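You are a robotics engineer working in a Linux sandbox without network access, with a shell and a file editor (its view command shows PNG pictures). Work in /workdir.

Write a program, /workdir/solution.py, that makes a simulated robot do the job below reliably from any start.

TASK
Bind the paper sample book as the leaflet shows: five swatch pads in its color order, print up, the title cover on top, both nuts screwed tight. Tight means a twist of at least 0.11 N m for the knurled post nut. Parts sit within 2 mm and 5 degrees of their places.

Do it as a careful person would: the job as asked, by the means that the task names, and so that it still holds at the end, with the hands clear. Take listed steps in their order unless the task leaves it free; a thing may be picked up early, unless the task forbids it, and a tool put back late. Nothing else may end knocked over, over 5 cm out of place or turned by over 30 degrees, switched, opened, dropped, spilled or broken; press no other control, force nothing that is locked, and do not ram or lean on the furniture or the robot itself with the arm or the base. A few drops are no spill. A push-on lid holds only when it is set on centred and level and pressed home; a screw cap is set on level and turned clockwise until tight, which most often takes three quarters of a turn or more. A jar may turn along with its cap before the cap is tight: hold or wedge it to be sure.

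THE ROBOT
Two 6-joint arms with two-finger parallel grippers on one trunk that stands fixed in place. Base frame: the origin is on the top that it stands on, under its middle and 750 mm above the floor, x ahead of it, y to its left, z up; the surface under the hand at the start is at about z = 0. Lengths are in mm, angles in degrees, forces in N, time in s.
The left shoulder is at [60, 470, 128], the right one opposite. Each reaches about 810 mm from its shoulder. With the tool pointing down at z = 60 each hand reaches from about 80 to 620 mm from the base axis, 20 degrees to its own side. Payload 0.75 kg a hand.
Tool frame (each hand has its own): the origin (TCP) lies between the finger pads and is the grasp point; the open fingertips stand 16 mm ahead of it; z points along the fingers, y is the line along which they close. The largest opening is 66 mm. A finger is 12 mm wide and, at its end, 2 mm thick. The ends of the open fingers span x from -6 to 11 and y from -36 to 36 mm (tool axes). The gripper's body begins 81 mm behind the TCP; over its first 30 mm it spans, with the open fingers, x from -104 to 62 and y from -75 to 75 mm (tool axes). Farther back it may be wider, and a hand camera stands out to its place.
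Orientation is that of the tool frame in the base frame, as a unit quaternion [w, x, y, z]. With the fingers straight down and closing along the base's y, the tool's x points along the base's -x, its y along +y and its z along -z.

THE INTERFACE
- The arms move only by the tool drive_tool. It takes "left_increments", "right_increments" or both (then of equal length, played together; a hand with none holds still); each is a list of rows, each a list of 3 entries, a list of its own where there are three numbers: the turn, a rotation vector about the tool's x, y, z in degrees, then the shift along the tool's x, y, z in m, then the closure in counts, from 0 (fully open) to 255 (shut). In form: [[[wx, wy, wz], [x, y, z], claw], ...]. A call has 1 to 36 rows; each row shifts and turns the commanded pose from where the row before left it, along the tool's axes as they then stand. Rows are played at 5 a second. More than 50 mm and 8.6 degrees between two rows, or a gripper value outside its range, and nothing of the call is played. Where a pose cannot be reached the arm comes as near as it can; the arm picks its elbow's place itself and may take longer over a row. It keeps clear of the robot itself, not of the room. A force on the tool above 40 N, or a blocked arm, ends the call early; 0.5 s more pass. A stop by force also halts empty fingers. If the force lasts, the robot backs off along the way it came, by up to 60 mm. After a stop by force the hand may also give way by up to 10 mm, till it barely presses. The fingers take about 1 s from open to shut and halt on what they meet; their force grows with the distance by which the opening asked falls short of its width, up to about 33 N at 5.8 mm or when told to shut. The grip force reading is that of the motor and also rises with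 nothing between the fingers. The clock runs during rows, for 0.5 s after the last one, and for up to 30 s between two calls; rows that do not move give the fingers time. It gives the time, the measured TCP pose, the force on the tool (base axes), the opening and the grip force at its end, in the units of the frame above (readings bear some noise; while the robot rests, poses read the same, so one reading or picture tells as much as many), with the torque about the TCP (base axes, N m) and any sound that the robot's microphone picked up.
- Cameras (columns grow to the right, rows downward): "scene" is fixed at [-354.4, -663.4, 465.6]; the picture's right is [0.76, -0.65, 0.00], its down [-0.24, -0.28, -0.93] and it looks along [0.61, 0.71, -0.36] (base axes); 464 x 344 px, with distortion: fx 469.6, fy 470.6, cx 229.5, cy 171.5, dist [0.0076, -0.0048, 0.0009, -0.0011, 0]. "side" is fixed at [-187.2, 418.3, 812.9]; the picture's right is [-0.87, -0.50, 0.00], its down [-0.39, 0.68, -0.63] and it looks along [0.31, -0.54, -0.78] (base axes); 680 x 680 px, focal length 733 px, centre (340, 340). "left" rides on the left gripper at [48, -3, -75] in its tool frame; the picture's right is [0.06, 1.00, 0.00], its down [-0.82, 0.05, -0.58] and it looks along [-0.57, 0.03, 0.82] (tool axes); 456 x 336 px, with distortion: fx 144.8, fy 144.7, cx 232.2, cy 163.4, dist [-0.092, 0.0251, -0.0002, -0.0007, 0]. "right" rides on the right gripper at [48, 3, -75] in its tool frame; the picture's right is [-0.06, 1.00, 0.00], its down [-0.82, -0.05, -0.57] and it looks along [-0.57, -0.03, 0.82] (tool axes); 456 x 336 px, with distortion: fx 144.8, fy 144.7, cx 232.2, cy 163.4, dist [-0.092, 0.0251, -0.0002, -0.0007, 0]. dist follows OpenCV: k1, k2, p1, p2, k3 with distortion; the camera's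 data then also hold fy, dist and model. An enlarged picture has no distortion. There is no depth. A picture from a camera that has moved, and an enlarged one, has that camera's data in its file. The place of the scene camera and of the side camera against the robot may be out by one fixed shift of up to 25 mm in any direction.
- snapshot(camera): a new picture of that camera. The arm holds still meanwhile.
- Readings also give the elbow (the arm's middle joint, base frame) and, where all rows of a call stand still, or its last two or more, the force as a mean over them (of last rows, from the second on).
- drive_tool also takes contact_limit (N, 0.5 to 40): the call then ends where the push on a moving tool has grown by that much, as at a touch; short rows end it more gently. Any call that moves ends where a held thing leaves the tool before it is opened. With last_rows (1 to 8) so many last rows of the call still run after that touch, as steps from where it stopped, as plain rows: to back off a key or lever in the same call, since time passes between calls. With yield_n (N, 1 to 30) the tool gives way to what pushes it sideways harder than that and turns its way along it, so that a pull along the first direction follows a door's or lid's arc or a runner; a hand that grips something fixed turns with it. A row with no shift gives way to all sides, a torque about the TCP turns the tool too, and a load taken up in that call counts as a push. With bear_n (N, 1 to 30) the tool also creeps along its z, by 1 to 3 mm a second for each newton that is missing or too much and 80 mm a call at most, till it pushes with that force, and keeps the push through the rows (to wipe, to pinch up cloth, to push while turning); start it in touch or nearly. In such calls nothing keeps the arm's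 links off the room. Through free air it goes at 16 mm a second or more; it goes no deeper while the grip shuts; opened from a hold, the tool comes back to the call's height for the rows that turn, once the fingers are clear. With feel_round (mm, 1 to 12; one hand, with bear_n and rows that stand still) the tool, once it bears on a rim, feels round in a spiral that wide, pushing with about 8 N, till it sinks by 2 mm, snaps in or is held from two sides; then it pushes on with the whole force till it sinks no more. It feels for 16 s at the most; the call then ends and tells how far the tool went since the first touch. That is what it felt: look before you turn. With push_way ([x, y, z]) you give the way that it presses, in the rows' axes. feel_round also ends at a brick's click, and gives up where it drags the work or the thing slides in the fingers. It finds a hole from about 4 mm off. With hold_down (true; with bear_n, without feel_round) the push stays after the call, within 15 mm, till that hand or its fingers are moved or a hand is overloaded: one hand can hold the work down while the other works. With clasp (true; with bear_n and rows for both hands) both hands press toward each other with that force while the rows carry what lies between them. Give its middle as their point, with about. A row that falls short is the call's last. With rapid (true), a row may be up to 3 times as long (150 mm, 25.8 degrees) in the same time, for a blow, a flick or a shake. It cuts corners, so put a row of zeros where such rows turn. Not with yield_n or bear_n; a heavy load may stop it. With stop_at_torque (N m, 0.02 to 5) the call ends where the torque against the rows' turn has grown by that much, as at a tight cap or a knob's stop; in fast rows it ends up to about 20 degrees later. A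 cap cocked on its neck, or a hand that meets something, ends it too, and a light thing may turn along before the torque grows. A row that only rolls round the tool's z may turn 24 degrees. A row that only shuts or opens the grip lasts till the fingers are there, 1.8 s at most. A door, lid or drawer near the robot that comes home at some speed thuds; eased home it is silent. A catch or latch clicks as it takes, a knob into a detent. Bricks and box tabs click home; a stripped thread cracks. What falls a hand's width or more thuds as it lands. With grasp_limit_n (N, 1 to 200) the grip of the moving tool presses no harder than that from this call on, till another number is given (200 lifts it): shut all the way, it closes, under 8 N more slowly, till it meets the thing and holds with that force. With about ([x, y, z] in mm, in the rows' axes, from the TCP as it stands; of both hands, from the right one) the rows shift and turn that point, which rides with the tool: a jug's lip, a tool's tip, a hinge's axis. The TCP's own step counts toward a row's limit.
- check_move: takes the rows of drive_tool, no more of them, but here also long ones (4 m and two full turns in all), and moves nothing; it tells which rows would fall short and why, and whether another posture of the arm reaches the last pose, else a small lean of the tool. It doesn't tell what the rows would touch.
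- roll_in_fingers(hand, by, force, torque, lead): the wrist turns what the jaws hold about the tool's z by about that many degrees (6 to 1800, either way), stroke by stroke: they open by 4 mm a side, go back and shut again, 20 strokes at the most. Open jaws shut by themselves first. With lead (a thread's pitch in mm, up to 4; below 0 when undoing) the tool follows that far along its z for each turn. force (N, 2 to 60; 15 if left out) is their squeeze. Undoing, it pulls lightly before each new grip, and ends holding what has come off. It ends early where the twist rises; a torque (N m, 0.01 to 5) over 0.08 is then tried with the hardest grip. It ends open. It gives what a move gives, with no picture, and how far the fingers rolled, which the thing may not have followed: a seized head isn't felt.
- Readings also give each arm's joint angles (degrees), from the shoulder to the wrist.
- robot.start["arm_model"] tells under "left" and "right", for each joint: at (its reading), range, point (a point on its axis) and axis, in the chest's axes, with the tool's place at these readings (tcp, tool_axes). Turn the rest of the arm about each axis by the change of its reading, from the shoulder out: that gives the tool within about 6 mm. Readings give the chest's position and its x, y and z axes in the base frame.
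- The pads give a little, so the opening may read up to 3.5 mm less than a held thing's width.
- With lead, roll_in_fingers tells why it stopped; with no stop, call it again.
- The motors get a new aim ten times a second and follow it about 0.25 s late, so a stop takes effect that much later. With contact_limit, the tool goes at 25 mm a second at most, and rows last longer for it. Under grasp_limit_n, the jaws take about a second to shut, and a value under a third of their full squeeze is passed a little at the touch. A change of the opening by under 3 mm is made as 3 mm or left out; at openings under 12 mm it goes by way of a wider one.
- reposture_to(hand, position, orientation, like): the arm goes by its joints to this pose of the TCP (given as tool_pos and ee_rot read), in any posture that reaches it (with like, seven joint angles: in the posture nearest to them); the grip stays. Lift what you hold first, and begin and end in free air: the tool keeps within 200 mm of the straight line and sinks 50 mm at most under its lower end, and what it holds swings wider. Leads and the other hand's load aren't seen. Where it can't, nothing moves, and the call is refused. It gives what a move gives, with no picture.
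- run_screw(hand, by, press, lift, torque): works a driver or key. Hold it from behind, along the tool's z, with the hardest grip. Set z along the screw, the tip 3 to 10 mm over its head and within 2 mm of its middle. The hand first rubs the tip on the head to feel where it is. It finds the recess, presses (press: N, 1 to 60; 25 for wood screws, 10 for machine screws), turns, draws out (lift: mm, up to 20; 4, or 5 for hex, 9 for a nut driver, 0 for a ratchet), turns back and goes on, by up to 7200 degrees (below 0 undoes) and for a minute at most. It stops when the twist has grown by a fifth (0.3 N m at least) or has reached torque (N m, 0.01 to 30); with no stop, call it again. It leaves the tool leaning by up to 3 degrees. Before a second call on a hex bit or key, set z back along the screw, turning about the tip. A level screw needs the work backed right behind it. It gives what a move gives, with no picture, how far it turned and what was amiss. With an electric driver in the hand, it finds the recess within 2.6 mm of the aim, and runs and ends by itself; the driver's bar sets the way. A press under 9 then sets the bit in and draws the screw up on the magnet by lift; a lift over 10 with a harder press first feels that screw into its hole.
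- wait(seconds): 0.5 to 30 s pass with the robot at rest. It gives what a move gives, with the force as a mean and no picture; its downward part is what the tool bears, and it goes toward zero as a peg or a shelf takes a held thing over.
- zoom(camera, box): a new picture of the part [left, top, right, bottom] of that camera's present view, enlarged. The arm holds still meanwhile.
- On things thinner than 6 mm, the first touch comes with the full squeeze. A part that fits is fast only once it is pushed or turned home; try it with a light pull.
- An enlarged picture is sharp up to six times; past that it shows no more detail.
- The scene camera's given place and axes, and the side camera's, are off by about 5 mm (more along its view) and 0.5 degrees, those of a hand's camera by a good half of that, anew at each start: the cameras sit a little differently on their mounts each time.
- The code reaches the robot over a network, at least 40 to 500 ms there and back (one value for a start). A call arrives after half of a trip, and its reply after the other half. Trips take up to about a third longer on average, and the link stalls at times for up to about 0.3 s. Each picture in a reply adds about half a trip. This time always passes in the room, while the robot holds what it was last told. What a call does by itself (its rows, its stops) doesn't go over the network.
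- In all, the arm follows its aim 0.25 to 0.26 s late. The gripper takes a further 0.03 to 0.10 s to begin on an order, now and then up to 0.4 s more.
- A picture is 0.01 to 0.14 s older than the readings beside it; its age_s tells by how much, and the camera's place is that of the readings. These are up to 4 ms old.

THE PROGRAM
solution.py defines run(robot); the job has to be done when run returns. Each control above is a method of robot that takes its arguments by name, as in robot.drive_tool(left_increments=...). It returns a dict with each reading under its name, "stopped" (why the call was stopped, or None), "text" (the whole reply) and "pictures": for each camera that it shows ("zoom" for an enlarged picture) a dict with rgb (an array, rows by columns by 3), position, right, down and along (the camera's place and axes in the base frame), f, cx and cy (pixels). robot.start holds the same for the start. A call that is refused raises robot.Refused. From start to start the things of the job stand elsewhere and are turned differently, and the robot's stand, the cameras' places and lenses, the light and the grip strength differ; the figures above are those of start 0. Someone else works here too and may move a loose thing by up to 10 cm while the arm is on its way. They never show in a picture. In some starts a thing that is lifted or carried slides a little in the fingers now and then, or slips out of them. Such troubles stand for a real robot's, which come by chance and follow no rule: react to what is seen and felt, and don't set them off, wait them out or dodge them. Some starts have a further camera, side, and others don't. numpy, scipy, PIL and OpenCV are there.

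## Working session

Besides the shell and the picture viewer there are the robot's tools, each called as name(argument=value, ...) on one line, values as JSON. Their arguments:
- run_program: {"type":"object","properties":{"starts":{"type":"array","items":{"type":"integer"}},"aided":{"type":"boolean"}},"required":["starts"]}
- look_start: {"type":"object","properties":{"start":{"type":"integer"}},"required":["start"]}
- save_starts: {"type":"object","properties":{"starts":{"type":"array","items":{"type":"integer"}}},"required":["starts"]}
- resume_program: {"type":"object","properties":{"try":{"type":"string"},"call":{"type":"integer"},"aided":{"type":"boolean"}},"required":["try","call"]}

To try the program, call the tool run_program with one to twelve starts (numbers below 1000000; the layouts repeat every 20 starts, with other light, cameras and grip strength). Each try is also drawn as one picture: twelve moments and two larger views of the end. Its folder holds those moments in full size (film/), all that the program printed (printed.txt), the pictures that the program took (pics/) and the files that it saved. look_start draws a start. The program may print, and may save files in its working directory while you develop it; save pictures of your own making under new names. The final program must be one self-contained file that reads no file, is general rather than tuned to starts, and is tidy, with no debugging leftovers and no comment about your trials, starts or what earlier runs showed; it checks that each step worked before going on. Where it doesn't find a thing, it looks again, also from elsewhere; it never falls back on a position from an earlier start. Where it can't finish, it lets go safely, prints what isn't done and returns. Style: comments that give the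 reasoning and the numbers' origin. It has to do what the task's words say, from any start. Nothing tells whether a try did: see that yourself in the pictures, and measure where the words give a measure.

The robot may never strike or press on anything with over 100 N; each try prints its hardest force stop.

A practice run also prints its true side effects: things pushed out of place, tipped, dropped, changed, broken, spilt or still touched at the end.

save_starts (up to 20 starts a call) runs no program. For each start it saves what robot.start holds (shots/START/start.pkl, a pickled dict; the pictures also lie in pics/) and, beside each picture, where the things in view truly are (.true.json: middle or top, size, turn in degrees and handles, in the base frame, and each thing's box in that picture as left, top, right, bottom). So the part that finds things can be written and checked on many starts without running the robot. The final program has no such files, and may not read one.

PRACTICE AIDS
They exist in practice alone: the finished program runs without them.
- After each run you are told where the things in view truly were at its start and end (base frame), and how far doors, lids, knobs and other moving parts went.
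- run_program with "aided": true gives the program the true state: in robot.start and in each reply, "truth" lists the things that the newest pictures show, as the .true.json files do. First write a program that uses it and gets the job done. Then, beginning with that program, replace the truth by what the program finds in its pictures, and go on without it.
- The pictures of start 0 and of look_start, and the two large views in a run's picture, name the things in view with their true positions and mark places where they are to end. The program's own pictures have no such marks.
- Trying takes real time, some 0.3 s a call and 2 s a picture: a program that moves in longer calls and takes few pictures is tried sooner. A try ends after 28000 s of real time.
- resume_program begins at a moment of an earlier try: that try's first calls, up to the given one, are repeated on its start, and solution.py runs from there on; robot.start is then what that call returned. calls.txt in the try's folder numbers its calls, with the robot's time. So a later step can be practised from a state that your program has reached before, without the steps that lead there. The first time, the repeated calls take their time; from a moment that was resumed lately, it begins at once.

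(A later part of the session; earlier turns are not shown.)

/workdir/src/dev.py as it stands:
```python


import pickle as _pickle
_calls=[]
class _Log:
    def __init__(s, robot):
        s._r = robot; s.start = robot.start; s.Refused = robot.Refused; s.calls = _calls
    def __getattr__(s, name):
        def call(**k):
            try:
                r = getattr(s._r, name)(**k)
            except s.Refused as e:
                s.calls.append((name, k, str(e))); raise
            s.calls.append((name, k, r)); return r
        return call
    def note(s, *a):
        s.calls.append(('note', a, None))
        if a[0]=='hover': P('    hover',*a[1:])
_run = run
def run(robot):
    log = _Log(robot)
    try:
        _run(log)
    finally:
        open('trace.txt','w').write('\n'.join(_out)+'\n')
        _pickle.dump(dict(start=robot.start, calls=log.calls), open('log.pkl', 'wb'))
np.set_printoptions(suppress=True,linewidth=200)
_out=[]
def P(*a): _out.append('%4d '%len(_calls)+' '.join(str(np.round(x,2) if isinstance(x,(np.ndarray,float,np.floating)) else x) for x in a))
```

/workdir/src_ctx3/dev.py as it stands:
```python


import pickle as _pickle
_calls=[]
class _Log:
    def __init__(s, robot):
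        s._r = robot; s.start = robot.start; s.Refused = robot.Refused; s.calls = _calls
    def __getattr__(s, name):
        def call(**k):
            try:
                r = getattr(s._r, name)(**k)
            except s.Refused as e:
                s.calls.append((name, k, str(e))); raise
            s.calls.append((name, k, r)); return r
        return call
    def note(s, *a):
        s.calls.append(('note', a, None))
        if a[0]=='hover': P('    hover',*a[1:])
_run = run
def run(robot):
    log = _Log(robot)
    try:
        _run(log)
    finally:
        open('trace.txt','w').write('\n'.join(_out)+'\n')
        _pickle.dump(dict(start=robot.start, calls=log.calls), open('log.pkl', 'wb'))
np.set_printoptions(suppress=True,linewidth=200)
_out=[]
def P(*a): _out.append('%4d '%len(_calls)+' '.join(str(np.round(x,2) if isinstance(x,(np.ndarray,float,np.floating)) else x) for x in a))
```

```bash
cd /workdir && ls && cat all.sh && wc -l src/*.py solution.py dev.py
```

```text
__pycache__
all.sh
c1.py
dv.py
err.pkl
explib.py
f1.py
f2.py
kin0.py
lg.py
m1.py
m2.pkl
m2.py
m3.npy
m3.py
m4.py
mk.sh
mont.py
pics
runs
shots
solution.py
src
src_ctx3
st.py
start0
summ.py
t1.py
t10.py
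t11.py
t12.py
t13.py
t14.py
t15.py
t16.py
t17.py
t2.py
t3.py
t4.py
t5.py
t6.py
t7.py
t8.py
t9.py
v
vis0.py
#!/bin/bash
/workdir/mk.sh src/e_book.py src/f_nut.py src/g_job.py
    53 src/a_geom.py
   261 src/b_arm.py
   384 src/c_see.py
   166 src/d_hand.py
    29 src/dev.py
   170 src/e_book.py
   154 src/f_nut.py
   222 src/g_job.py
    35 src/x1.py
    89 src/x2.py
    22 src/x3.py
    33 src/x4.py
    44 src/x5.py
    28 src/x6.py
    92 src/x7.py
    20 src/x8.py
  1439 solution.py
  3241 totalwc: dev.py: No such file or directory
```

```bash
cd /workdir && cat src/a_geom.py src/b_arm.py
```

```text
import cv2
import numpy as np
from scipy.optimize import least_squares
from scipy.spatial.transform import Rotation


# ---------------------------------------------------------------- poses (4 x 4 matrices; mm and degrees)

def pose(position=(0, 0, 0), turn=(0, 0, 0)):
    """A pose from a position and a rotation vector (or a rotation matrix)."""
    T = np.eye(4)
    T[:3, :3] = turn if np.ndim(turn) == 2 else Rotation.from_rotvec(turn, degrees=True).as_matrix()
    T[:3, 3] = position
    return T


def inverse(T):
    return pose(-T[:3, :3].T @ T[:3, 3], T[:3, :3].T)


def apply(T, points):
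    return np.asarray(points, float) @ T[:3, :3].T + T[:3, 3]


def turn_of(T):
    return Rotation.from_matrix(T[:3, :3]).as_rotvec(degrees=True)


def difference(A, B):
    """Shift and turn that lead from pose B to pose A, in the axes that both are given in."""
    return np.r_[A[:3, 3] - B[:3, 3], turn_of(A @ inverse(B))]


def heading(T):
    return np.degrees(np.arctan2(T[1, 0], T[0, 0]))


def lean(T):
    """Angle between a thing's z axis and the vertical."""
    return np.degrees(np.arccos(np.clip(T[2, 2], -1, 1)))


def raised(T, height):
    return pose((0, 0, height)) @ T


def pointing_down(position, yaw, tilt=0):
    """Tool pose with its x axis (the camera's side) toward yaw; a tilt above 0 lifts that side."""
    return pose(position, (0, 0, yaw)) @ pose(turn=(180, 0, 0)) @ pose(turn=(0, tilt, 0))


def unit(v):
    return v / np.linalg.norm(v, axis=-1, keepdims=True)


class Trouble(Exception):
    """A step did not work; the caller may try it another way."""


# ---------------------------------------------------------------- one arm

class Arm:
    """Moves one arm. All poses here are as its motors read them.

    Each joint trails its command by a friction band, and breaks loose in jumps of 0.2 to 0.6 degrees
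    (1 to 3 mm at the tool). So the command is set ahead of the goal by the lag that the joint showed
    last, and exact places are reached with a short run-up, on which the joints slide instead of jump.
    """

    JOINTS = [0, 1, 3, 4, 5, 6]                             # the third of the seven readings is no joint
    BAND = np.array([0.16, 1.15, 0.4, 0.12, 0.22, 0.2])     # half the friction band, measured (degrees)
    SAG = np.array([0, -1.3, -0.3, 0, 0, 0])                # the band's middle, from the arm's weight
    RUN_UP = np.array([0.8, 3.4, 1.8, 1.3, -1.6, 1.5])      # wider than the bands; signs as in a descent
    EASE = [1, 1, 0.65, 0.35, 0.12, 0, 0, 0]                # a run-up, row by row
    SHOULDER = np.arange(6) == 1
    OPENING = 66.0

    def __init__(self, robot, hand):
        self.robot, self.hand = robot, hand
        model = robot.start["arm_model"][hand]
        chest = np.array(robot.start["chest position"])
        self.zero = np.array(model["at"])[self.JOINTS]
        self.limits = np.array(model["range"])[self.JOINTS]
        self.points = np.array(model["point"])[self.JOINTS] + chest
        self.axes = unit(np.array(model["axis"])[self.JOINTS])
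        self.tool = pose(np.array(model["tcp"]) + chest,
                         Rotation.from_matrix(np.array(model["tool_axes"]).T).as_matrix())
        self.shoulder = self.points[1]
        self.side = np.sign(self.shoulder[1])
        self.claw = 0
        self.bend = np.zeros(6)             # by so much the joints truly stand off their readings
        self.read(robot.start)
        self.aim = self.q.copy()            # the joints' command, as far as it is known
        self.middle = np.zeros(6)           # command minus reading in the middle of the friction band

    def read(self, reply):
        w, x, y, z = reply[self.hand + "_ee_rot"]
        self.as_read = pose(reply[self.hand + "_tool_pos"], Rotation.from_quat([x, y, z, w]).as_matrix())
        # The joint readings have only 0.1 degrees (0.9 mm at the tool), the tool's place is finer.
        self.q = self.solve(self.as_read, np.array(reply[self.hand + "_joint angles"])[self.JOINTS], bent=False)
        self.width = reply[self.hand + "_gripper_width"]
        self.force = np.array(reply[self.hand + "_wrist_force"])
        self.reply, self.rested = reply, False

    @property
    def at(self):
        return self.forward(self.q)

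    def chain(self, q, bent=True):
        """The tool's pose at these joint angles, and how it changes for a degree of each joint."""
        T, axes, points = np.eye(4), [], []
        turns = Rotation.from_rotvec(self.axes * (q - self.zero)[:, None], degrees=True).as_matrix()
        for axis, point, R in zip(self.axes, self.points, turns):
            axes.append(T[:3, :3] @ axis)
            points.append(apply(T, point))
            T = T @ pose(point - R @ point, R)
        T = T @ self.tool
        if bent:
            T[:3, :3] = pose(turn=self.bend @ axes)[:3, :3] @ T[:3, :3]
        return T, np.vstack([np.radians(np.cross(axes, T[:3, 3] - points)).T, np.transpose(axes)])

    def forward(self, q, bent=True):
        return self.chain(q, bent)[0]

    def solve(self, T, q, bent=True):
        q = np.array(q, float)
        for _ in range(60):
            now, J = self.chain(q, bent)
            miss = difference(T, now)
            if np.abs(miss).max() < 1e-3:
                break
            step = np.linalg.solve(J.T @ J + 1e-4 * np.eye(6), J.T @ miss)
            q += step / max(1, np.abs(step).max() / 20)
        return q

    def joints_for(self, T):
        """Joint angles for a pose, elbow up, or None if it is out of reach.

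        The margins leave room for the friction bands, and keep the elbow off its stretched place."""
        toward = T[:3, 3] - self.shoulder
        swing = -self.side * np.degrees(np.arctan2(toward[1], toward[0]))
        q = np.array([swing, 15, 80, 0, 80, 0])
        q[5] = (turn_of(inverse(self.forward(q)) @ T)[2]) * np.sign(self.axes[5] @ self.tool[:3, 2])
        q = self.solve(T, q)
        q[5] = (q[5] + 180) % 360 - 180
        margin = np.array([4, 4, 14, 4, 4, 4])
        inside = np.all((q > self.limits[:, 0] + margin) & (q < self.limits[:, 1] - margin))
        return q if inside and np.abs(difference(T, self.forward(q))).max() < 0.1 else None

    def reaches(self, *poses):
        return all(self.joints_for(T) is not None for T in poses)

    def row(self, start, end):
        step = inverse(self.forward(start, bent=False)) @ self.forward(end, bent=False)
        return [turn_of(step).tolist(), (step[:3, 3] / 1000).tolist(), int(self.claw)]

    def rows(self, path):
        """The rows that take the command through these joint angles, each with the angles at its end."""
        last = self.aim
        for q in path:
            way = difference(self.forward(q), self.forward(last))
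            turn = max(np.linalg.norm(way[3:]), abs(q[5] - last[5]))
            count = 1 + int(max(np.linalg.norm(way[:3]) / 46, turn / 8))    # a row's limits
            for end in np.linspace(last, q, count + 1)[1:]:
                yield self.row(last, end), end
                last = end

    def clears(self, T):
        """Whether the tool can come down to a pose without meeting the robot's own stand."""
        above, there = self.joints_for(raised(T, 90)), self.joints_for(raised(T, -8))
        if above is None or there is None:
            return False
        path = [*np.linspace(self.q, above, 4), there]
        rows = [self.row(start, end) for start, end in zip(path, path[1:])]
        return "fall short" not in self.robot.check_move(**{self.hand + "_increments": rows})["text"]

    def play(self, path, **options):
        """Sends a list of joint commands. Returns why the call was stopped, or None."""
        steps = list(self.rows(path))
        for first in range(0, len(steps), 36):
            rows, ends = zip(*steps[first:first + 36])
            self.read(self.robot.drive_tool(**{self.hand + "_increments": list(rows)}, **options))
            self.aim = ends[-1]
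            if self.reply["stopped"]:
                self.lose_aim()
                return self.reply["stopped"]
        return None

    def play_through(self, path):
        stopped = self.play(path)
        if stopped:
            raise Trouble("the %s arm was stopped: %s" % (self.hand, stopped))

    def lose_aim(self):
        """After a move that the robot ended or made by itself the command is near the reading."""
        self.aim = self.q.copy()
        self.middle = self.SAG.copy()

    def line(self, goal, step):
        """Joint angles along the straight way from here to a pose, starting and ending gently."""
        end = self.joints_for(goal)
        if end is None:
            raise Trouble("the %s arm cannot reach %s" % (self.hand, np.round(goal[:3, 3])))
        way = difference(goal, self.at)
        turn = max(np.abs(end - self.q)[3:].max(), np.linalg.norm(way[3:]))
        count = int(np.ceil(max(np.linalg.norm(way[:3]) / step, turn / 6.5))) + 2
        speed = np.minimum(np.minimum(np.arange(count) + 1, count - np.arange(count)), 2)
        path = []
        for part in np.cumsum(speed) / speed.sum():
            between = self.q + part * (end - self.q)
            T = self.forward(between)
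            T[:3, 3] = goal[:3, 3] - (1 - part) * way[:3]
            path.append(self.solve(T, between))
        return path

    def move(self, goal, step=35):
        """Drives straight to a pose in free air, each joint's command ahead by its lag; learns the lags anew."""
        commands, start, last = [], self.q.copy(), self.q
        way = np.clip((self.aim - self.q - self.middle) / self.BAND, -1, 1)
        for q in self.line(goal, step):
            way = np.clip(way + (q - last) / 0.1, -1, 1)
            commands.append(q + self.middle + way * self.BAND)
            last = q
        self.play_through(commands + commands[-1:])
        sliding = (np.abs(way) == 1) & ((self.q - start) * way > 0.5)
        self.middle[sliding] = (self.aim - self.q - way * self.BAND)[sliding]

    def run_up(self, goal, joints, gain):
        """Backs the chosen joints off and slides them to their goal; learns from what they miss it by.

        All commands end in the middle of their bands, where the next rows' scatter moves the joints least."""
        side = joints * np.sign(self.RUN_UP) * self.BAND
        rest = np.where(joints, goal, self.q) + self.middle
        self.play_through([rest + side - joints * self.RUN_UP * part for part in self.EASE] + [rest])
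        self.middle += gain * joints * (goal - self.q)

    def hover(self, goal, height, points, tolerance):
        """Comes to rest so far over a pose that the shoulder joint alone can bring the tool down to it.

        points (tool frame) are to arrive within the tolerance, sideways. The wrist joints make up for what
        the big joints miss, as their levers are short. Each run-up scatters by about 0.4 mm, so it is
        repeated till one is good. Returns the shoulder's angle at the pose."""
        q = self.solve(goal, self.q)
        above = q + self.SHOULDER * height / self.chain(q)[1][2, 1]

        def misses(wrist=(0, 0, 0)):
            there = self.forward(np.where(self.SHOULDER, q, self.q + np.r_[0, 0, 0, wrist]))
            return (apply(there, points) - apply(goal, points))[:, :2]

        def too_high():
            return np.min(apply(self.at, points)[:, 2] - apply(goal, points)[:, 2]) - height

        if np.abs(difference(self.forward(above), self.at)).max() > 6:
            self.move(raised(self.forward(above), 10))
        for attempt in range(24):
            gain = max(1 / (1 + attempt), 0.3)
            nudge = least_squares(lambda x: np.r_[misses(x).ravel(), 0.1 * x], np.zeros(3)).x
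            if not -1.5 < too_high() < 2.5 or np.abs(nudge).max() > 0.9:
                self.run_up(above, np.ones(6, bool), gain)
            elif np.linalg.norm(misses(), axis=1).max() > tolerance * (1 + attempt / 24):
                need = np.abs(nudge) / [1, 1, 3]        # the last joint's lever is the shortest
                self.run_up(self.q + np.r_[0, 0, 0, nudge], np.r_[0, 0, 0, need] > 0.4 * need.max(), gain)
            else:
                break
        self.note('hover', attempt, np.linalg.norm(misses(), axis=1).max(), too_high())  #DEV
        return q[1]

    def sink(self, angle, further=0.0):
        """Lowers the tool by the shoulder joint alone, in one row, to that angle and so many mm further."""
        angle += self.middle[1] + self.BAND[1] - further / self.chain(self.q)[1][2, 1]
        self.play_through([np.where(self.SHOULDER, angle, self.aim)] * 2)

    def shake_toward(self, goal):
        """Leans toward a near pose that something may block, while the wrist circles and comes to rest.

        The arm's spring is 0.75 N for each mm that the goal lies beyond the block; the circles are 2 mm wide."""
        q = self.solve(goal, self.q)
        rest = q + self.middle + np.sign(q - self.q) * self.BAND * [0, 1, 1, 0, 0, 0]
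        phase = np.radians(72 * np.arange(12))[:, None]
        circles = np.c_[np.zeros((12, 3)), 0.9 * np.cos(phase), 0.9 * np.sin(phase), 1.2 * np.sin(0.7 * phase)]
        self.play_through(rest + circles * np.clip(np.linspace(2, 0, 12), 0, 1)[:, None])

    def touch_down(self, goal):
        """Lowers the tool toward a pose that may be 10 mm out, till it stays behind its command; then eases off."""
        for height in range(10, -15, -4):
            q = self.solve(raised(goal, height), self.q)
            self.play_through([q + self.middle + np.sign(q - self.q) * self.BAND] * 2)
            P('    touch', height, self.at[2, 3] - goal[2, 3], self.force)  #DEV
            if self.at[2, 3] - goal[2, 3] > height + 4.5:
                break
        self.ease_off()

    def ease_off(self):
        self.play_through([self.q + self.middle])

    def roll(self, by, step=8, **options):
        """Turns the last joint alone, clockwise from above. Returns why the call was stopped, or None."""
        joint = (np.arange(6) == 5) * np.sign(self.axes[5] @ self.tool[:3, 2])
        return self.play(np.linspace(self.aim, self.aim + by * joint, 2 + int(abs(by) / step))[1:], **options)

    def level(self, thing):
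        """Corrects the bend of the wrist by a thing (tool frame) that is known to lie level."""
        for _ in range(2):
            T, J = self.chain(self.q)
            turn = np.degrees(np.cross((T @ thing)[:3, 2], (0, 0, 1)))
            self.bend[3:5] += np.linalg.lstsq(J[3:5, 3:5], turn[:2], rcond=0.1)[0]

    def grip(self, width, force=None):
        """Sets the opening, or shuts (width 0) with that force."""
        self.claw = round(255 * (1 - width / self.OPENING))
        self.play([self.aim] * 3, **({"grasp_limit_n": force} if force else {}))

    def note(self, *a):  #DEV
        if hasattr(self.robot, 'calls'): self.robot.note(*a)  #DEV
```

```bash
cd /workdir && cat src/c_see.py
```

```text
# ---------------------------------------------------------------- the things (sizes in mm, measured in enlarged pictures)

# Colours as (log red/green, log green/blue), which shade leaves alone: each in cool light, and in sunshine.
COLOURS = {
    "purple": ((0.24, -0.44), (0.41, -0.30)), "red": ((0.75, 0.05), (0.97, 0.19)),
    "green": ((-0.31, 0.38), (-0.15, 0.51)), "yellow": ((0.12, 0.77), (0.25, 0.94)),
    "orange": ((0.42, 0.57), (0.58, 0.76)), "white": ((-0.01, 0.03), (0.06, 0.09)),
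    "navy": ((-0.15, -0.27), (0.0, -0.12)), "wood": ((0.25, 0.11), (0.52, 0.43)),
    "board": ((0.09, 0.19), (0.21, 0.35)), "table": ((0.03, 0.35), (0.19, 0.52)),
}
PAD_COLOURS = ["purple", "red", "green", "yellow", "orange", "white"]

BOARD_TOP = 12.0        # above the table
BATTEN_TOP = 20.0       # where the pads and the title cover lie at first
BACK_TOP = 14.5
POST_HEIGHT = 50.7      # above the back cover
PAD = (146.0, 50.0, 8.0)
COVER = (150.0, 54.0, 3.0)
HOLES = np.array([[48.0, 16.0, 0.0], [-48.0, 16.0, 0.0]])   # from the middle of the printed face; posts alike
HOLE_RADIUS, POST_RADIUS = 2.9, 2.5
NUT_RADIUS, BORE_RADIUS = 8.9, 2.8
FINGERTIP = 16.0        # ahead of the TCP


def circle(radius, centre=(0, 0, 0), count=24):
    a = np.arange(count) * 2 * np.pi / count
    return np.c_[radius * np.cos(a), radius * np.sin(a), np.zeros(count)] + centre


def slab(size, rounding=3.0, top=(0, 0, 0)):
    """Corner points of a plate with rounded corners, from the middle of its top face."""
    arcs = circle(rounding, count=12) @ pose(turn=(0, 0, 15))[:3, :3]
    face = arcs + np.sign(arcs) * [size[0] / 2 - rounding, size[1] / 2 - rounding, 0] + top
    return np.vstack([face, face - [0, 0, size[2]]])


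def rod(radius, bottom, top):
    return np.vstack([circle(radius, bottom, 48), circle(radius, top, 48)])


class Outline:
    """A convex piece of a thing. The fit looks for its silhouette.

    kind: "solid" has the colour inside, "hole" has it outside, "edge" is any sharp step."""

    def __init__(self, corners, colour=None, kind="solid", spacing=4.0):
        self.corners, self.colour, self.kind, self.spacing = np.asarray(corners, float), colour, kind, spacing

    def samples(self, view, T):
        """Points on the silhouette (in the thing's frame), and the outward normals in the picture."""
        pixels = view.project(apply(T, self.corners))
        hull = cv2.convexHull(pixels.astype(np.float32), returnPoints=False)[:, 0]
        a, b = hull, np.roll(hull, -1)
        along = pixels[b] - pixels[a]
        ends = np.cumsum(np.linalg.norm(along, axis=1))
        count = int(np.clip(ends[-1] / self.spacing, 10, 240))
        way = (np.arange(count) + 0.5) * ends[-1] / count
        k = np.searchsorted(ends, way)
        part = 1 - (ends[k] - way) / np.linalg.norm(along[k], axis=1)
        points = self.corners[a[k]] + part[:, None] * (self.corners[b[k]] - self.corners[a[k]])
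        return points, unit(along[k])[:, ::-1] * [1, -1]


def fingers(opening):
    """The fingers' ends in the tool frame: the tip's two corners, and the edges that run back from them."""
    corners = np.array([[9.7, 0, 16], [-0.3, 0, 16], [16.4, 31.8, -32], [-11.7, 0, -51], [0, 50, -55]])
    return [Outline((corners + [0, opening / 2, 0]) * [1, side, 1], "black", spacing=3.0) for side in (-1, 1)]


# The two wooden corners that the back cover lies in, and a post's end from its flat tip down.
NEST = [Outline(slab((31.7, 72.4, 3), 0.3, (68.35 * end, 0, 0.7)), "wood") for end in (-1, 1)]
POST_END = [Outline(circle(1.55), spacing=2.5),
            Outline(np.vstack([circle(1.55), rod(POST_RADIUS, (0, 0, -7), (0, 0, -1))]), spacing=3.0)]
# A nut's frame: its middle, with z toward the closed end, which is domed by 1 mm.
BORE = np.array([0, 0, -7.0])
NUT_BODY = np.vstack([rod(NUT_RADIUS, BORE, (0, 0, 6)), circle(6, -BORE)])
NUT = [Outline(NUT_BODY, "brass", spacing=3.0)]
# Over the book a nut's side mirrors the dark cover, and only its top looks like brass.
NUT_OVER_BOOK = [Outline(NUT_BODY, kind="edge", spacing=3.0), Outline(circle(NUT_RADIUS, (0, 0, 6), 48), "brass", spacing=3.0)]
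HALF_TURN = pose(turn=(0, 0, 180))
OTHER_END = pose(turn=(180, 0, 0))
LABEL = np.array([(x, y, 0) for x in range(-40, 41, 5) for y in (-3, 0, 3)])   # white on the title cover only

# The leaflet's frame: the middle of its dark picture "from above", x to the right, y up the sheet. Its marks
# are that picture and the back cover of step 1; steps 2 to 6 each show the next pad in full colour.
LEAFLET_LEAN, LEAFLET_HEIGHT = 63.0, 42.0
LEAFLET_MARKS = [Outline([(-91, -33, 0), (91, -33, 0), (91, 33, 0), (-91, 33, 0)], "ink"),
                 Outline([(-298, 170, 0), (-280, 183, 0), (-209, 156, 0), (-227, 143, 0)], "ink", spacing=2.0)]
LEAFLET_PADS = np.array([(-153, 183, 0), (-54, 182, 0), (44, 181, 0), (-253, 99, 0), (-153, 99, 0)])


class Part:
    """A swatch pad or a cover. Its frame: the middle of the printed face, x along it, y toward the holes."""

    def __init__(self, name, colour, size):
        self.name, self.colour, self.size, self.thickness = name, colour, size, size[2]
        self.body = [Outline(slab(size), colour)]
        self.holes = [Outline(circle(HOLE_RADIUS, hole), colour, "hole", 2.0) for hole in HOLES]


# ---------------------------------------------------------------- pictures

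class View:
    """An enlarged picture (it has no distortion), and the pose of its camera."""

    def __init__(self, picture, camera):
        self.camera, self.f, self.centre = camera, picture["f"], np.array([picture["cx"], picture["cy"]])
        self.rgb = cv2.GaussianBlur(picture["rgb"].astype(np.float32), (0, 0), 0.7)
        self.shape = self.rgb.shape[:2]
        logs = np.log(cv2.GaussianBlur(self.rgb, (0, 0), 0.7) + 8)      # + 8 quiets the grain in the dark
        self.tint = logs[..., :2] - logs[..., 1:]
        self.distance = {}
        for name, ends in COLOURS.items():
            cool, warm = np.float32(ends)
            warmth = np.clip((self.tint - cool) @ (warm - cool) / np.sum((warm - cool) ** 2), 0, 1)
            self.distance[name] = np.linalg.norm(self.tint - cool - warmth[..., None] * (warm - cool), axis=2)
        self.hidden = np.zeros(self.shape, np.uint8)
        self.known = {}

    def project(self, points):
        seen = apply(inverse(self.camera), points)
        return self.f * seen[..., :2] / np.maximum(seen[..., 2:], 1) + self.centre

    def on_plane(self, pixels, plane):
        """Where the rays through these pixels meet the x-y plane of a pose, in that pose's frame."""
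        camera = inverse(plane) @ self.camera
        flat = (np.asarray(pixels, float) - self.centre) / self.f
        rays = np.concatenate([flat, np.ones_like(flat[..., :1])], axis=-1) @ camera[:3, :3].T
        return camera[:3, 3] - rays * camera[2, 3] / np.minimum(rays[..., 2:], -0.05)

    def hide(self, points):
        hull = cv2.convexHull(np.clip(self.project(points), -5000, 5000).astype(np.int32))
        cv2.fillConvexPoly(self.hidden, hull, 1)

    def hide_all_but(self, points):
        window = np.ones_like(self.hidden)
        cv2.fillConvexPoly(window, cv2.convexHull(np.round(self.project(points)).astype(np.int32)), 0)
        self.hidden |= window

    def pick(self, image, pixels):
        x, y = np.moveaxis(np.asarray(pixels, np.float32).reshape(len(pixels), -1, 2), -1, 0)
        values = cv2.remap(image, x, y, cv2.INTER_LINEAR, borderMode=cv2.BORDER_REPLICATE)
        return values.reshape(np.shape(pixels)[:-1] + image.shape[2:])

    def shows(self, pixels, margin=3):
        inside = np.all((pixels > margin) & (pixels < np.array(self.shape[::-1]) - 1 - margin), axis=-1)
        return inside & (self.pick(self.hidden, pixels) == 0)

    def likeness(self, colour):
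        """From 0 to 1 for each pixel: whether this is the nearest of the known colours."""
        if colour not in self.known:
            if colour == "black":
                lead = 0.3 * np.log(0.5 * np.median(self.rgb) / (self.rgb.max(axis=2) + 1))
            elif colour == "ink":           # much darker than the paper round it, in sun or shade
                light = self.rgb.max(axis=2) + 1
                lead = 0.3 * np.log(0.55 * cv2.morphologyEx(light, cv2.MORPH_CLOSE, np.ones((61, 61))) / light)
            elif colour == "brass":         # like the yellow paper, but redder, and paler in its gleam
                lead = np.minimum(self.tint[..., 1] - 0.59, 0.5 * self.tint[..., 1] + 0.05 - self.tint[..., 0])
            else:
                lead = np.min([d for name, d in self.distance.items() if name != colour], 0) - self.distance[colour]
            self.known[colour] = (0.5 + 0.5 * np.tanh(lead / 0.06)).astype(np.float32)
        return self.known[colour]

    def blobs(self, colour, least):
        """The outlines (pixels) of the patches of one colour, largest first."""
        mask = ((self.likeness(colour) > 0.5) & (self.hidden == 0)).astype(np.uint8)
        mask = cv2.morphologyEx(mask, cv2.MORPH_OPEN, np.ones((3, 3), np.uint8))
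        found = cv2.findContours(mask, cv2.RETR_EXTERNAL, cv2.CHAIN_APPROX_NONE)[0]
        return [c[:, 0] for c in sorted(found, key=cv2.contourArea, reverse=True) if cv2.contourArea(c) > least]


def find_edges(view, outline, T, reach):
    """Searches so many pixels to either side of a silhouette for the thing's real edge.

    Gives the points that are in view, their normals, the pixels of the edge, and how plain it is."""
    points, normals = outline.samples(view, T)
    pixels = view.project(apply(T, points))
    seen = view.shows(pixels)
    points, normals, pixels = points[seen], normals[seen], pixels[seen]
    if not len(points):
        return points, normals, pixels, np.zeros(0)
    steps = np.arange(-reach - 3, reach + 3.1, 0.5)
    line = pixels[:, None] + steps[:, None] * normals[:, None]
    aside = normals[:, None, ::-1] * [1, -1]
    rgb = sum(view.pick(view.rgb, line + k * aside) for k in (-1, 0, 1)) / 3
    inner, outer = rgb[:, 4:-8], rgb[:, 8:-4]
    jump = np.linalg.norm(outer - inner, axis=2)
    score = jump / (np.linalg.norm(outer + inner, axis=2) / 2 + 40)
    if outline.kind == "hole":
        score *= inner.sum(axis=2) < outer.sum(axis=2)
    if outline.kind != "edge":
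        like = view.pick(view.likeness(outline.colour), line)
        score *= like[:, 12:] if outline.kind == "hole" else like[:, :-12] * (1 - 0.85 * like[:, 12:])
    score *= view.shows(line[:, 6:-6], 1) * np.exp(-0.5 * (steps[6:-6] / reach) ** 2)
    rows, best = np.arange(len(points)), score.argmax(axis=1)
    strength = score[rows, best]
    for _ in range(3):      # the colour tells which edge it is, the steepest place tells where exactly
        best = np.clip(best, 1, jump.shape[1] - 2)
        best += np.argmax([jump[rows, best + k] for k in (-1, 0, 1)], axis=0) - 1
    best = np.clip(best, 1, jump.shape[1] - 2)
    a, b, c = (jump[rows, best + k] for k in (-1, 0, 1))
    offset = steps[6:-6][best] + np.clip(0.25 * (a - c) / np.minimum(a - 2 * b + c, -1e-6), -0.5, 0.5)
    return points, normals, pixels + offset[:, None] * normals, np.clip(strength / 0.05 - 0.4, 0, 1)


class Fit:
    """The pose at which a thing's outlines lie on the edges in a picture.

    slack: how far the guess may be off, as (mm along x, y, z, degrees about them) in the thing's frame.
    share: the part of the visible outline that has an edge within 1.2 pixels; count: so many points."""

    def __init__(self, view, outlines, guess, slack, reaches=(20, 12, 7, 4, 2.5, 2.5)):
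        self.T, self.share, self.count = guess, 0.0, 0
        x, slack = np.zeros(6), np.asarray(slack, float)
        for reach in reaches:
            points, normals, edges, plain = map(np.concatenate, zip(*(find_edges(view, o, self.T, reach) for o in outlines)))
            if plain.sum() < 6:
                self.share, self.count = 0.0, 0
                return

            def misses(x):
                return ((view.project(apply(guess @ pose(x[:3], x[3:]), points)) - edges) * normals).sum(axis=1)

            scale = max(reach / 4, 0.5)
            miss = misses(x)
            J = np.transpose([(misses(x + 1e-3 * e) - miss) / 1e-3 for e in np.eye(6)])
            for soft in (3, 2, 1, 1):       # stray edges count less and less
                weight = plain / (1 + (miss / (soft * scale)) ** 2) ** 2 / (2 * scale) ** 2
                x = x - np.linalg.solve(J.T @ (J * weight[:, None]) + np.diag(slack ** -2.0),
                                        J.T @ (weight * miss) + x / slack ** 2)
                miss = misses(x)
            self.T = guess @ pose(x[:3], x[3:])
            self.count = int(np.sum((np.abs(miss) < 1.2) & (plain > 0.2)))
            self.share = self.count / len(points)


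def share_on_edges(view, outlines, T, within=1.5):
    """How much of these outlines is seen where this pose puts them (0 if they are out of view)."""
    points, normals, edges, plain = map(np.concatenate, zip(*(find_edges(view, o, T, 3) for o in outlines)))
    if len(points) < 6:
        return 0.0
    return np.mean((np.linalg.norm(view.project(apply(T, points)) - edges, axis=1) < within) & (plain > 0.2))


def search(view, outlines, T, reach):
    """Tries every shift of some outlines in the picture, up to so many pixels; for small shiny things.

    Gives the best shift, and from 0 to 1 how much of the outlines then lies on edges that run their way."""
    points, normals = map(np.concatenate, zip(*(o.samples(view, T) for o in outlines)))
    logs = np.log(cv2.GaussianBlur(view.rgb, (0, 0), 1.0) + 20)
    slopes = [cv2.Sobel(logs, cv2.CV_32F, *order) / 8 for order in ((1, 0), (0, 1))]
    steps = np.arange(-reach, reach + 1)
    shifts = np.stack(np.meshgrid(steps, steps), axis=-1).reshape(-1, 2)
    pixels = view.project(apply(T, points))[:, None] + shifts
    gx, gy = (view.pick(slope, pixels) for slope in slopes)
    nx, ny = normals.T[..., None, None]
    across, along = np.linalg.norm(gx * nx + gy * ny, axis=2), np.linalg.norm(gx * ny - gy * nx, axis=2)
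    clear = np.maximum(across - along, 0) * view.shows(pixels)
    score = np.mean(clear / (clear + 0.05), axis=0)
    return shifts[score.argmax()], score.max()


def patches(view, colour, height, least=40):
    """For each patch of a colour, taken to lie level at that height: its pose, length, width, and area."""
    level, found = pose((0, 0, height)), []
    for blob in view.blobs(colour, least):
        flat = view.on_plane(blob, level)[:, :2].astype(np.float32)
        middle, (a, b), angle = cv2.minAreaRect(flat)
        T = pose((*middle, height), (0, 0, angle if a > b else angle + 90))
        found.append((T, max(a, b), min(a, b), cv2.contourArea(flat)))
    return found


def find_slabs(view, colour, outlines, height):
    """Fits a pad or cover to each large patch of its colour; the best fits come first.

    A patch may be cut off by a finger or the picture's border, so each of its ends is tried as the true one."""
    fits = []
    for T, length, width, area in patches(view, colour, height)[:3]:
        if 0.3 < area / (PAD[0] * PAD[1]) < 2.5:
            spare = (PAD[0] - length) / 2
            for shift in (0, spare, -spare) if abs(spare) > 8 else (0,):
                fit = Fit(view, outlines, T @ pose((shift, 0, 0)), [15, 15, 15, 6, 6, 10])
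                if fit.share > 0.45 and fit.count > 25 and abs(fit.T[2, 3] - height) < 30:
                    fits.append(fit)
    return sorted(fits, key=lambda fit: -fit.count * fit.share)


def find_part(view, part, height):
    """The pose of a part that lies in view, or None; and whether its holes were plain to see."""
    for fit in find_slabs(view, part.colour, part.body, height):
        label = 1 - view.pick(view.likeness("navy"), view.project(apply(fit.T, LABEL))).mean()
        if fit.share > 0.65 and (part.colour != "navy" or label > 0.4):
            sides = [(darkness_of_holes(view, T), i, T) for i, T in enumerate((fit.T, fit.T @ HALF_TURN))]
            (less, _, _), (more, _, T) = sorted(sides)
            return T, more - less > 0.15
    return None, False


def darkness_of_holes(view, T):
    """By how much the places of the holes are darker than the paper round them (log)."""
    spots = apply(T, [np.vstack([circle(1.0, hole, 8), circle(6.0, hole, 8)]) for hole in HOLES])
    pixels = view.project(spots)
    light = np.log(view.pick(view.rgb, pixels).sum(axis=2) + 24)
    dark = np.median(light[:, 8:], axis=1) - light[:, :8].mean(axis=1)
    return np.sum(dark * view.shows(pixels).all(axis=1))


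def find_back_cover(view):
    """The back cover's pose in its nest, or None. The posts tell which way round it lies."""
    posts = [Outline(rod(POST_RADIUS, hole, hole + [0, 0, POST_HEIGHT]), spacing=2.0) for hole in HOLES]
    for fit in find_slabs(view, "navy", NEST, BACK_TOP):
        if view.pick(view.likeness("navy"), view.project(apply(fit.T, LABEL))).mean() > 0.7:
            return max((fit.T, fit.T @ HALF_TURN), key=lambda T: search(view, posts, T, 3)[1])
    return None


def spot_nuts(view, height=13):
    """Where brass patches of a nut's size are, taken to be at that height (between table and board)."""
    found = []
    for blob in view.blobs("brass", 20):
        hull = cv2.moments(cv2.convexHull(blob))
        place = view.on_plane([hull["m10"] / hull["m00"], hull["m01"] / hull["m00"]], pose((0, 0, height)))
        place[2] = height
        radius = np.sqrt(hull["m00"] / np.pi) * apply(inverse(view.camera), place)[2] / view.f
        if 0.7 < radius / NUT_RADIUS < 1.7:
            found.append(place)
    return found


def fit_nut(view, place):
    """The pose of the nut near a place, standing or lying, or None. Its ends aren't told apart here."""
    fits = []
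    for spot in sorted(spot_nuts(view, place[2]), key=lambda spot: np.linalg.norm(spot - place))[:1]:
        for height in place[2] + np.array([-6, 6]):
            middle = np.r_[view.on_plane(view.project(spot), pose((0, 0, height)))[:2], height]
            fits.append(Fit(view, NUT, pose(middle), [5, 5, 10, 6, 6, 0.01]))
            for yaw in range(0, 180, 30):
                lying = pose(middle, (0, 0, yaw)) @ pose(turn=(0, 90, 0))
                fits.append(Fit(view, NUT, lying, [10, 5, 5, 20, 6, 0.01]))
    best = max(fits, key=lambda fit: fit.share, default=None)
    P('    nutfit', best and best.share)  #DEV
    return best.T if best and best.share > 0.6 else None


def track_nut(view, guess):
    """The pose of an upright nut within some 4 mm of a guess, in the fingers or on a post; or None."""
    shift, _ = search(view, NUT_OVER_BOOK[:1], guess, 45)
    start = guess @ pose(view.on_plane(view.project(guess[:3, 3]) + shift, guess))
    fit = Fit(view, NUT_OVER_BOOK, start, [3, 3, 5, 3, 3, 0.01], (12, 7, 4, 2.5, 2.5))
    P('    track', fit.share)  #DEV
    return fit.T if fit.share > 0.65 else None


def shows_bore(view, nut):
    """Whether the end that this pose takes for the open one has a dark, sharply bounded middle."""
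    bore = [Outline(circle(BORE_RADIUS, BORE), "brass", "hole", 2.0)]
    fit = Fit(view, bore, nut, [1.5, 1.5, 0.01, 0.01, 0.01, 0.01], (10, 6, 3, 2.5))
    inner, outer = (np.median(view.pick(view.rgb, view.project(apply(fit.T, circle(radius, BORE)))).sum(axis=1)) + 24
                    for radius in (BORE_RADIUS - 0.7, BORE_RADIUS + 0.7))
    P('    bore', fit.share, inner / outer)  #DEV
    return fit.share > 0.6 and inner < 0.7 * outer


def read_leaflet(view):
    """The five pads' colours from the bottom of the book up, and the leaflet's pose; None if they aren't plain."""
    along_pad = np.array([(x, y - 0.38 * x, 0) for x in range(-20, 21, 4) for y in (-2, 2)])
    for blob in view.blobs("ink", 300)[:12]:
        x, y, _ = view.on_plane(cv2.minAreaRect(blob)[0], pose((0, 0, LEAFLET_HEIGHT)))
        for yaw in (-90, -110, -70) if np.hypot(x, y) < 1200 else ():
            T = pose((x, y, LEAFLET_HEIGHT), (0, 0, yaw)) @ pose(turn=(LEAFLET_LEAN, 0, 0))
            for marks in LEAFLET_MARKS[:1], LEAFLET_MARKS:
                T = Fit(view, marks, T, [40, 40, 40, 3, 10, 5]).T
            pixels = view.project(apply(T, LEAFLET_PADS[:, None] + along_pad))
            if min(share_on_edges(view, [mark], T) for mark in LEAFLET_MARKS) > 0.5 and view.shows(pixels).all():
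                distances = np.array([np.median(view.pick(view.distance[name], pixels), axis=1) for name in PAD_COLOURS])
                order = [PAD_COLOURS[k] for k in distances.argmin(axis=0)]
                best, second = np.sort(distances, axis=0)[:2]
                P('   ', order, best, second)  #DEV
                if len(set(order)) == len(order) and np.all(best < 0.6 * second):
                    return order, T
    return None
```

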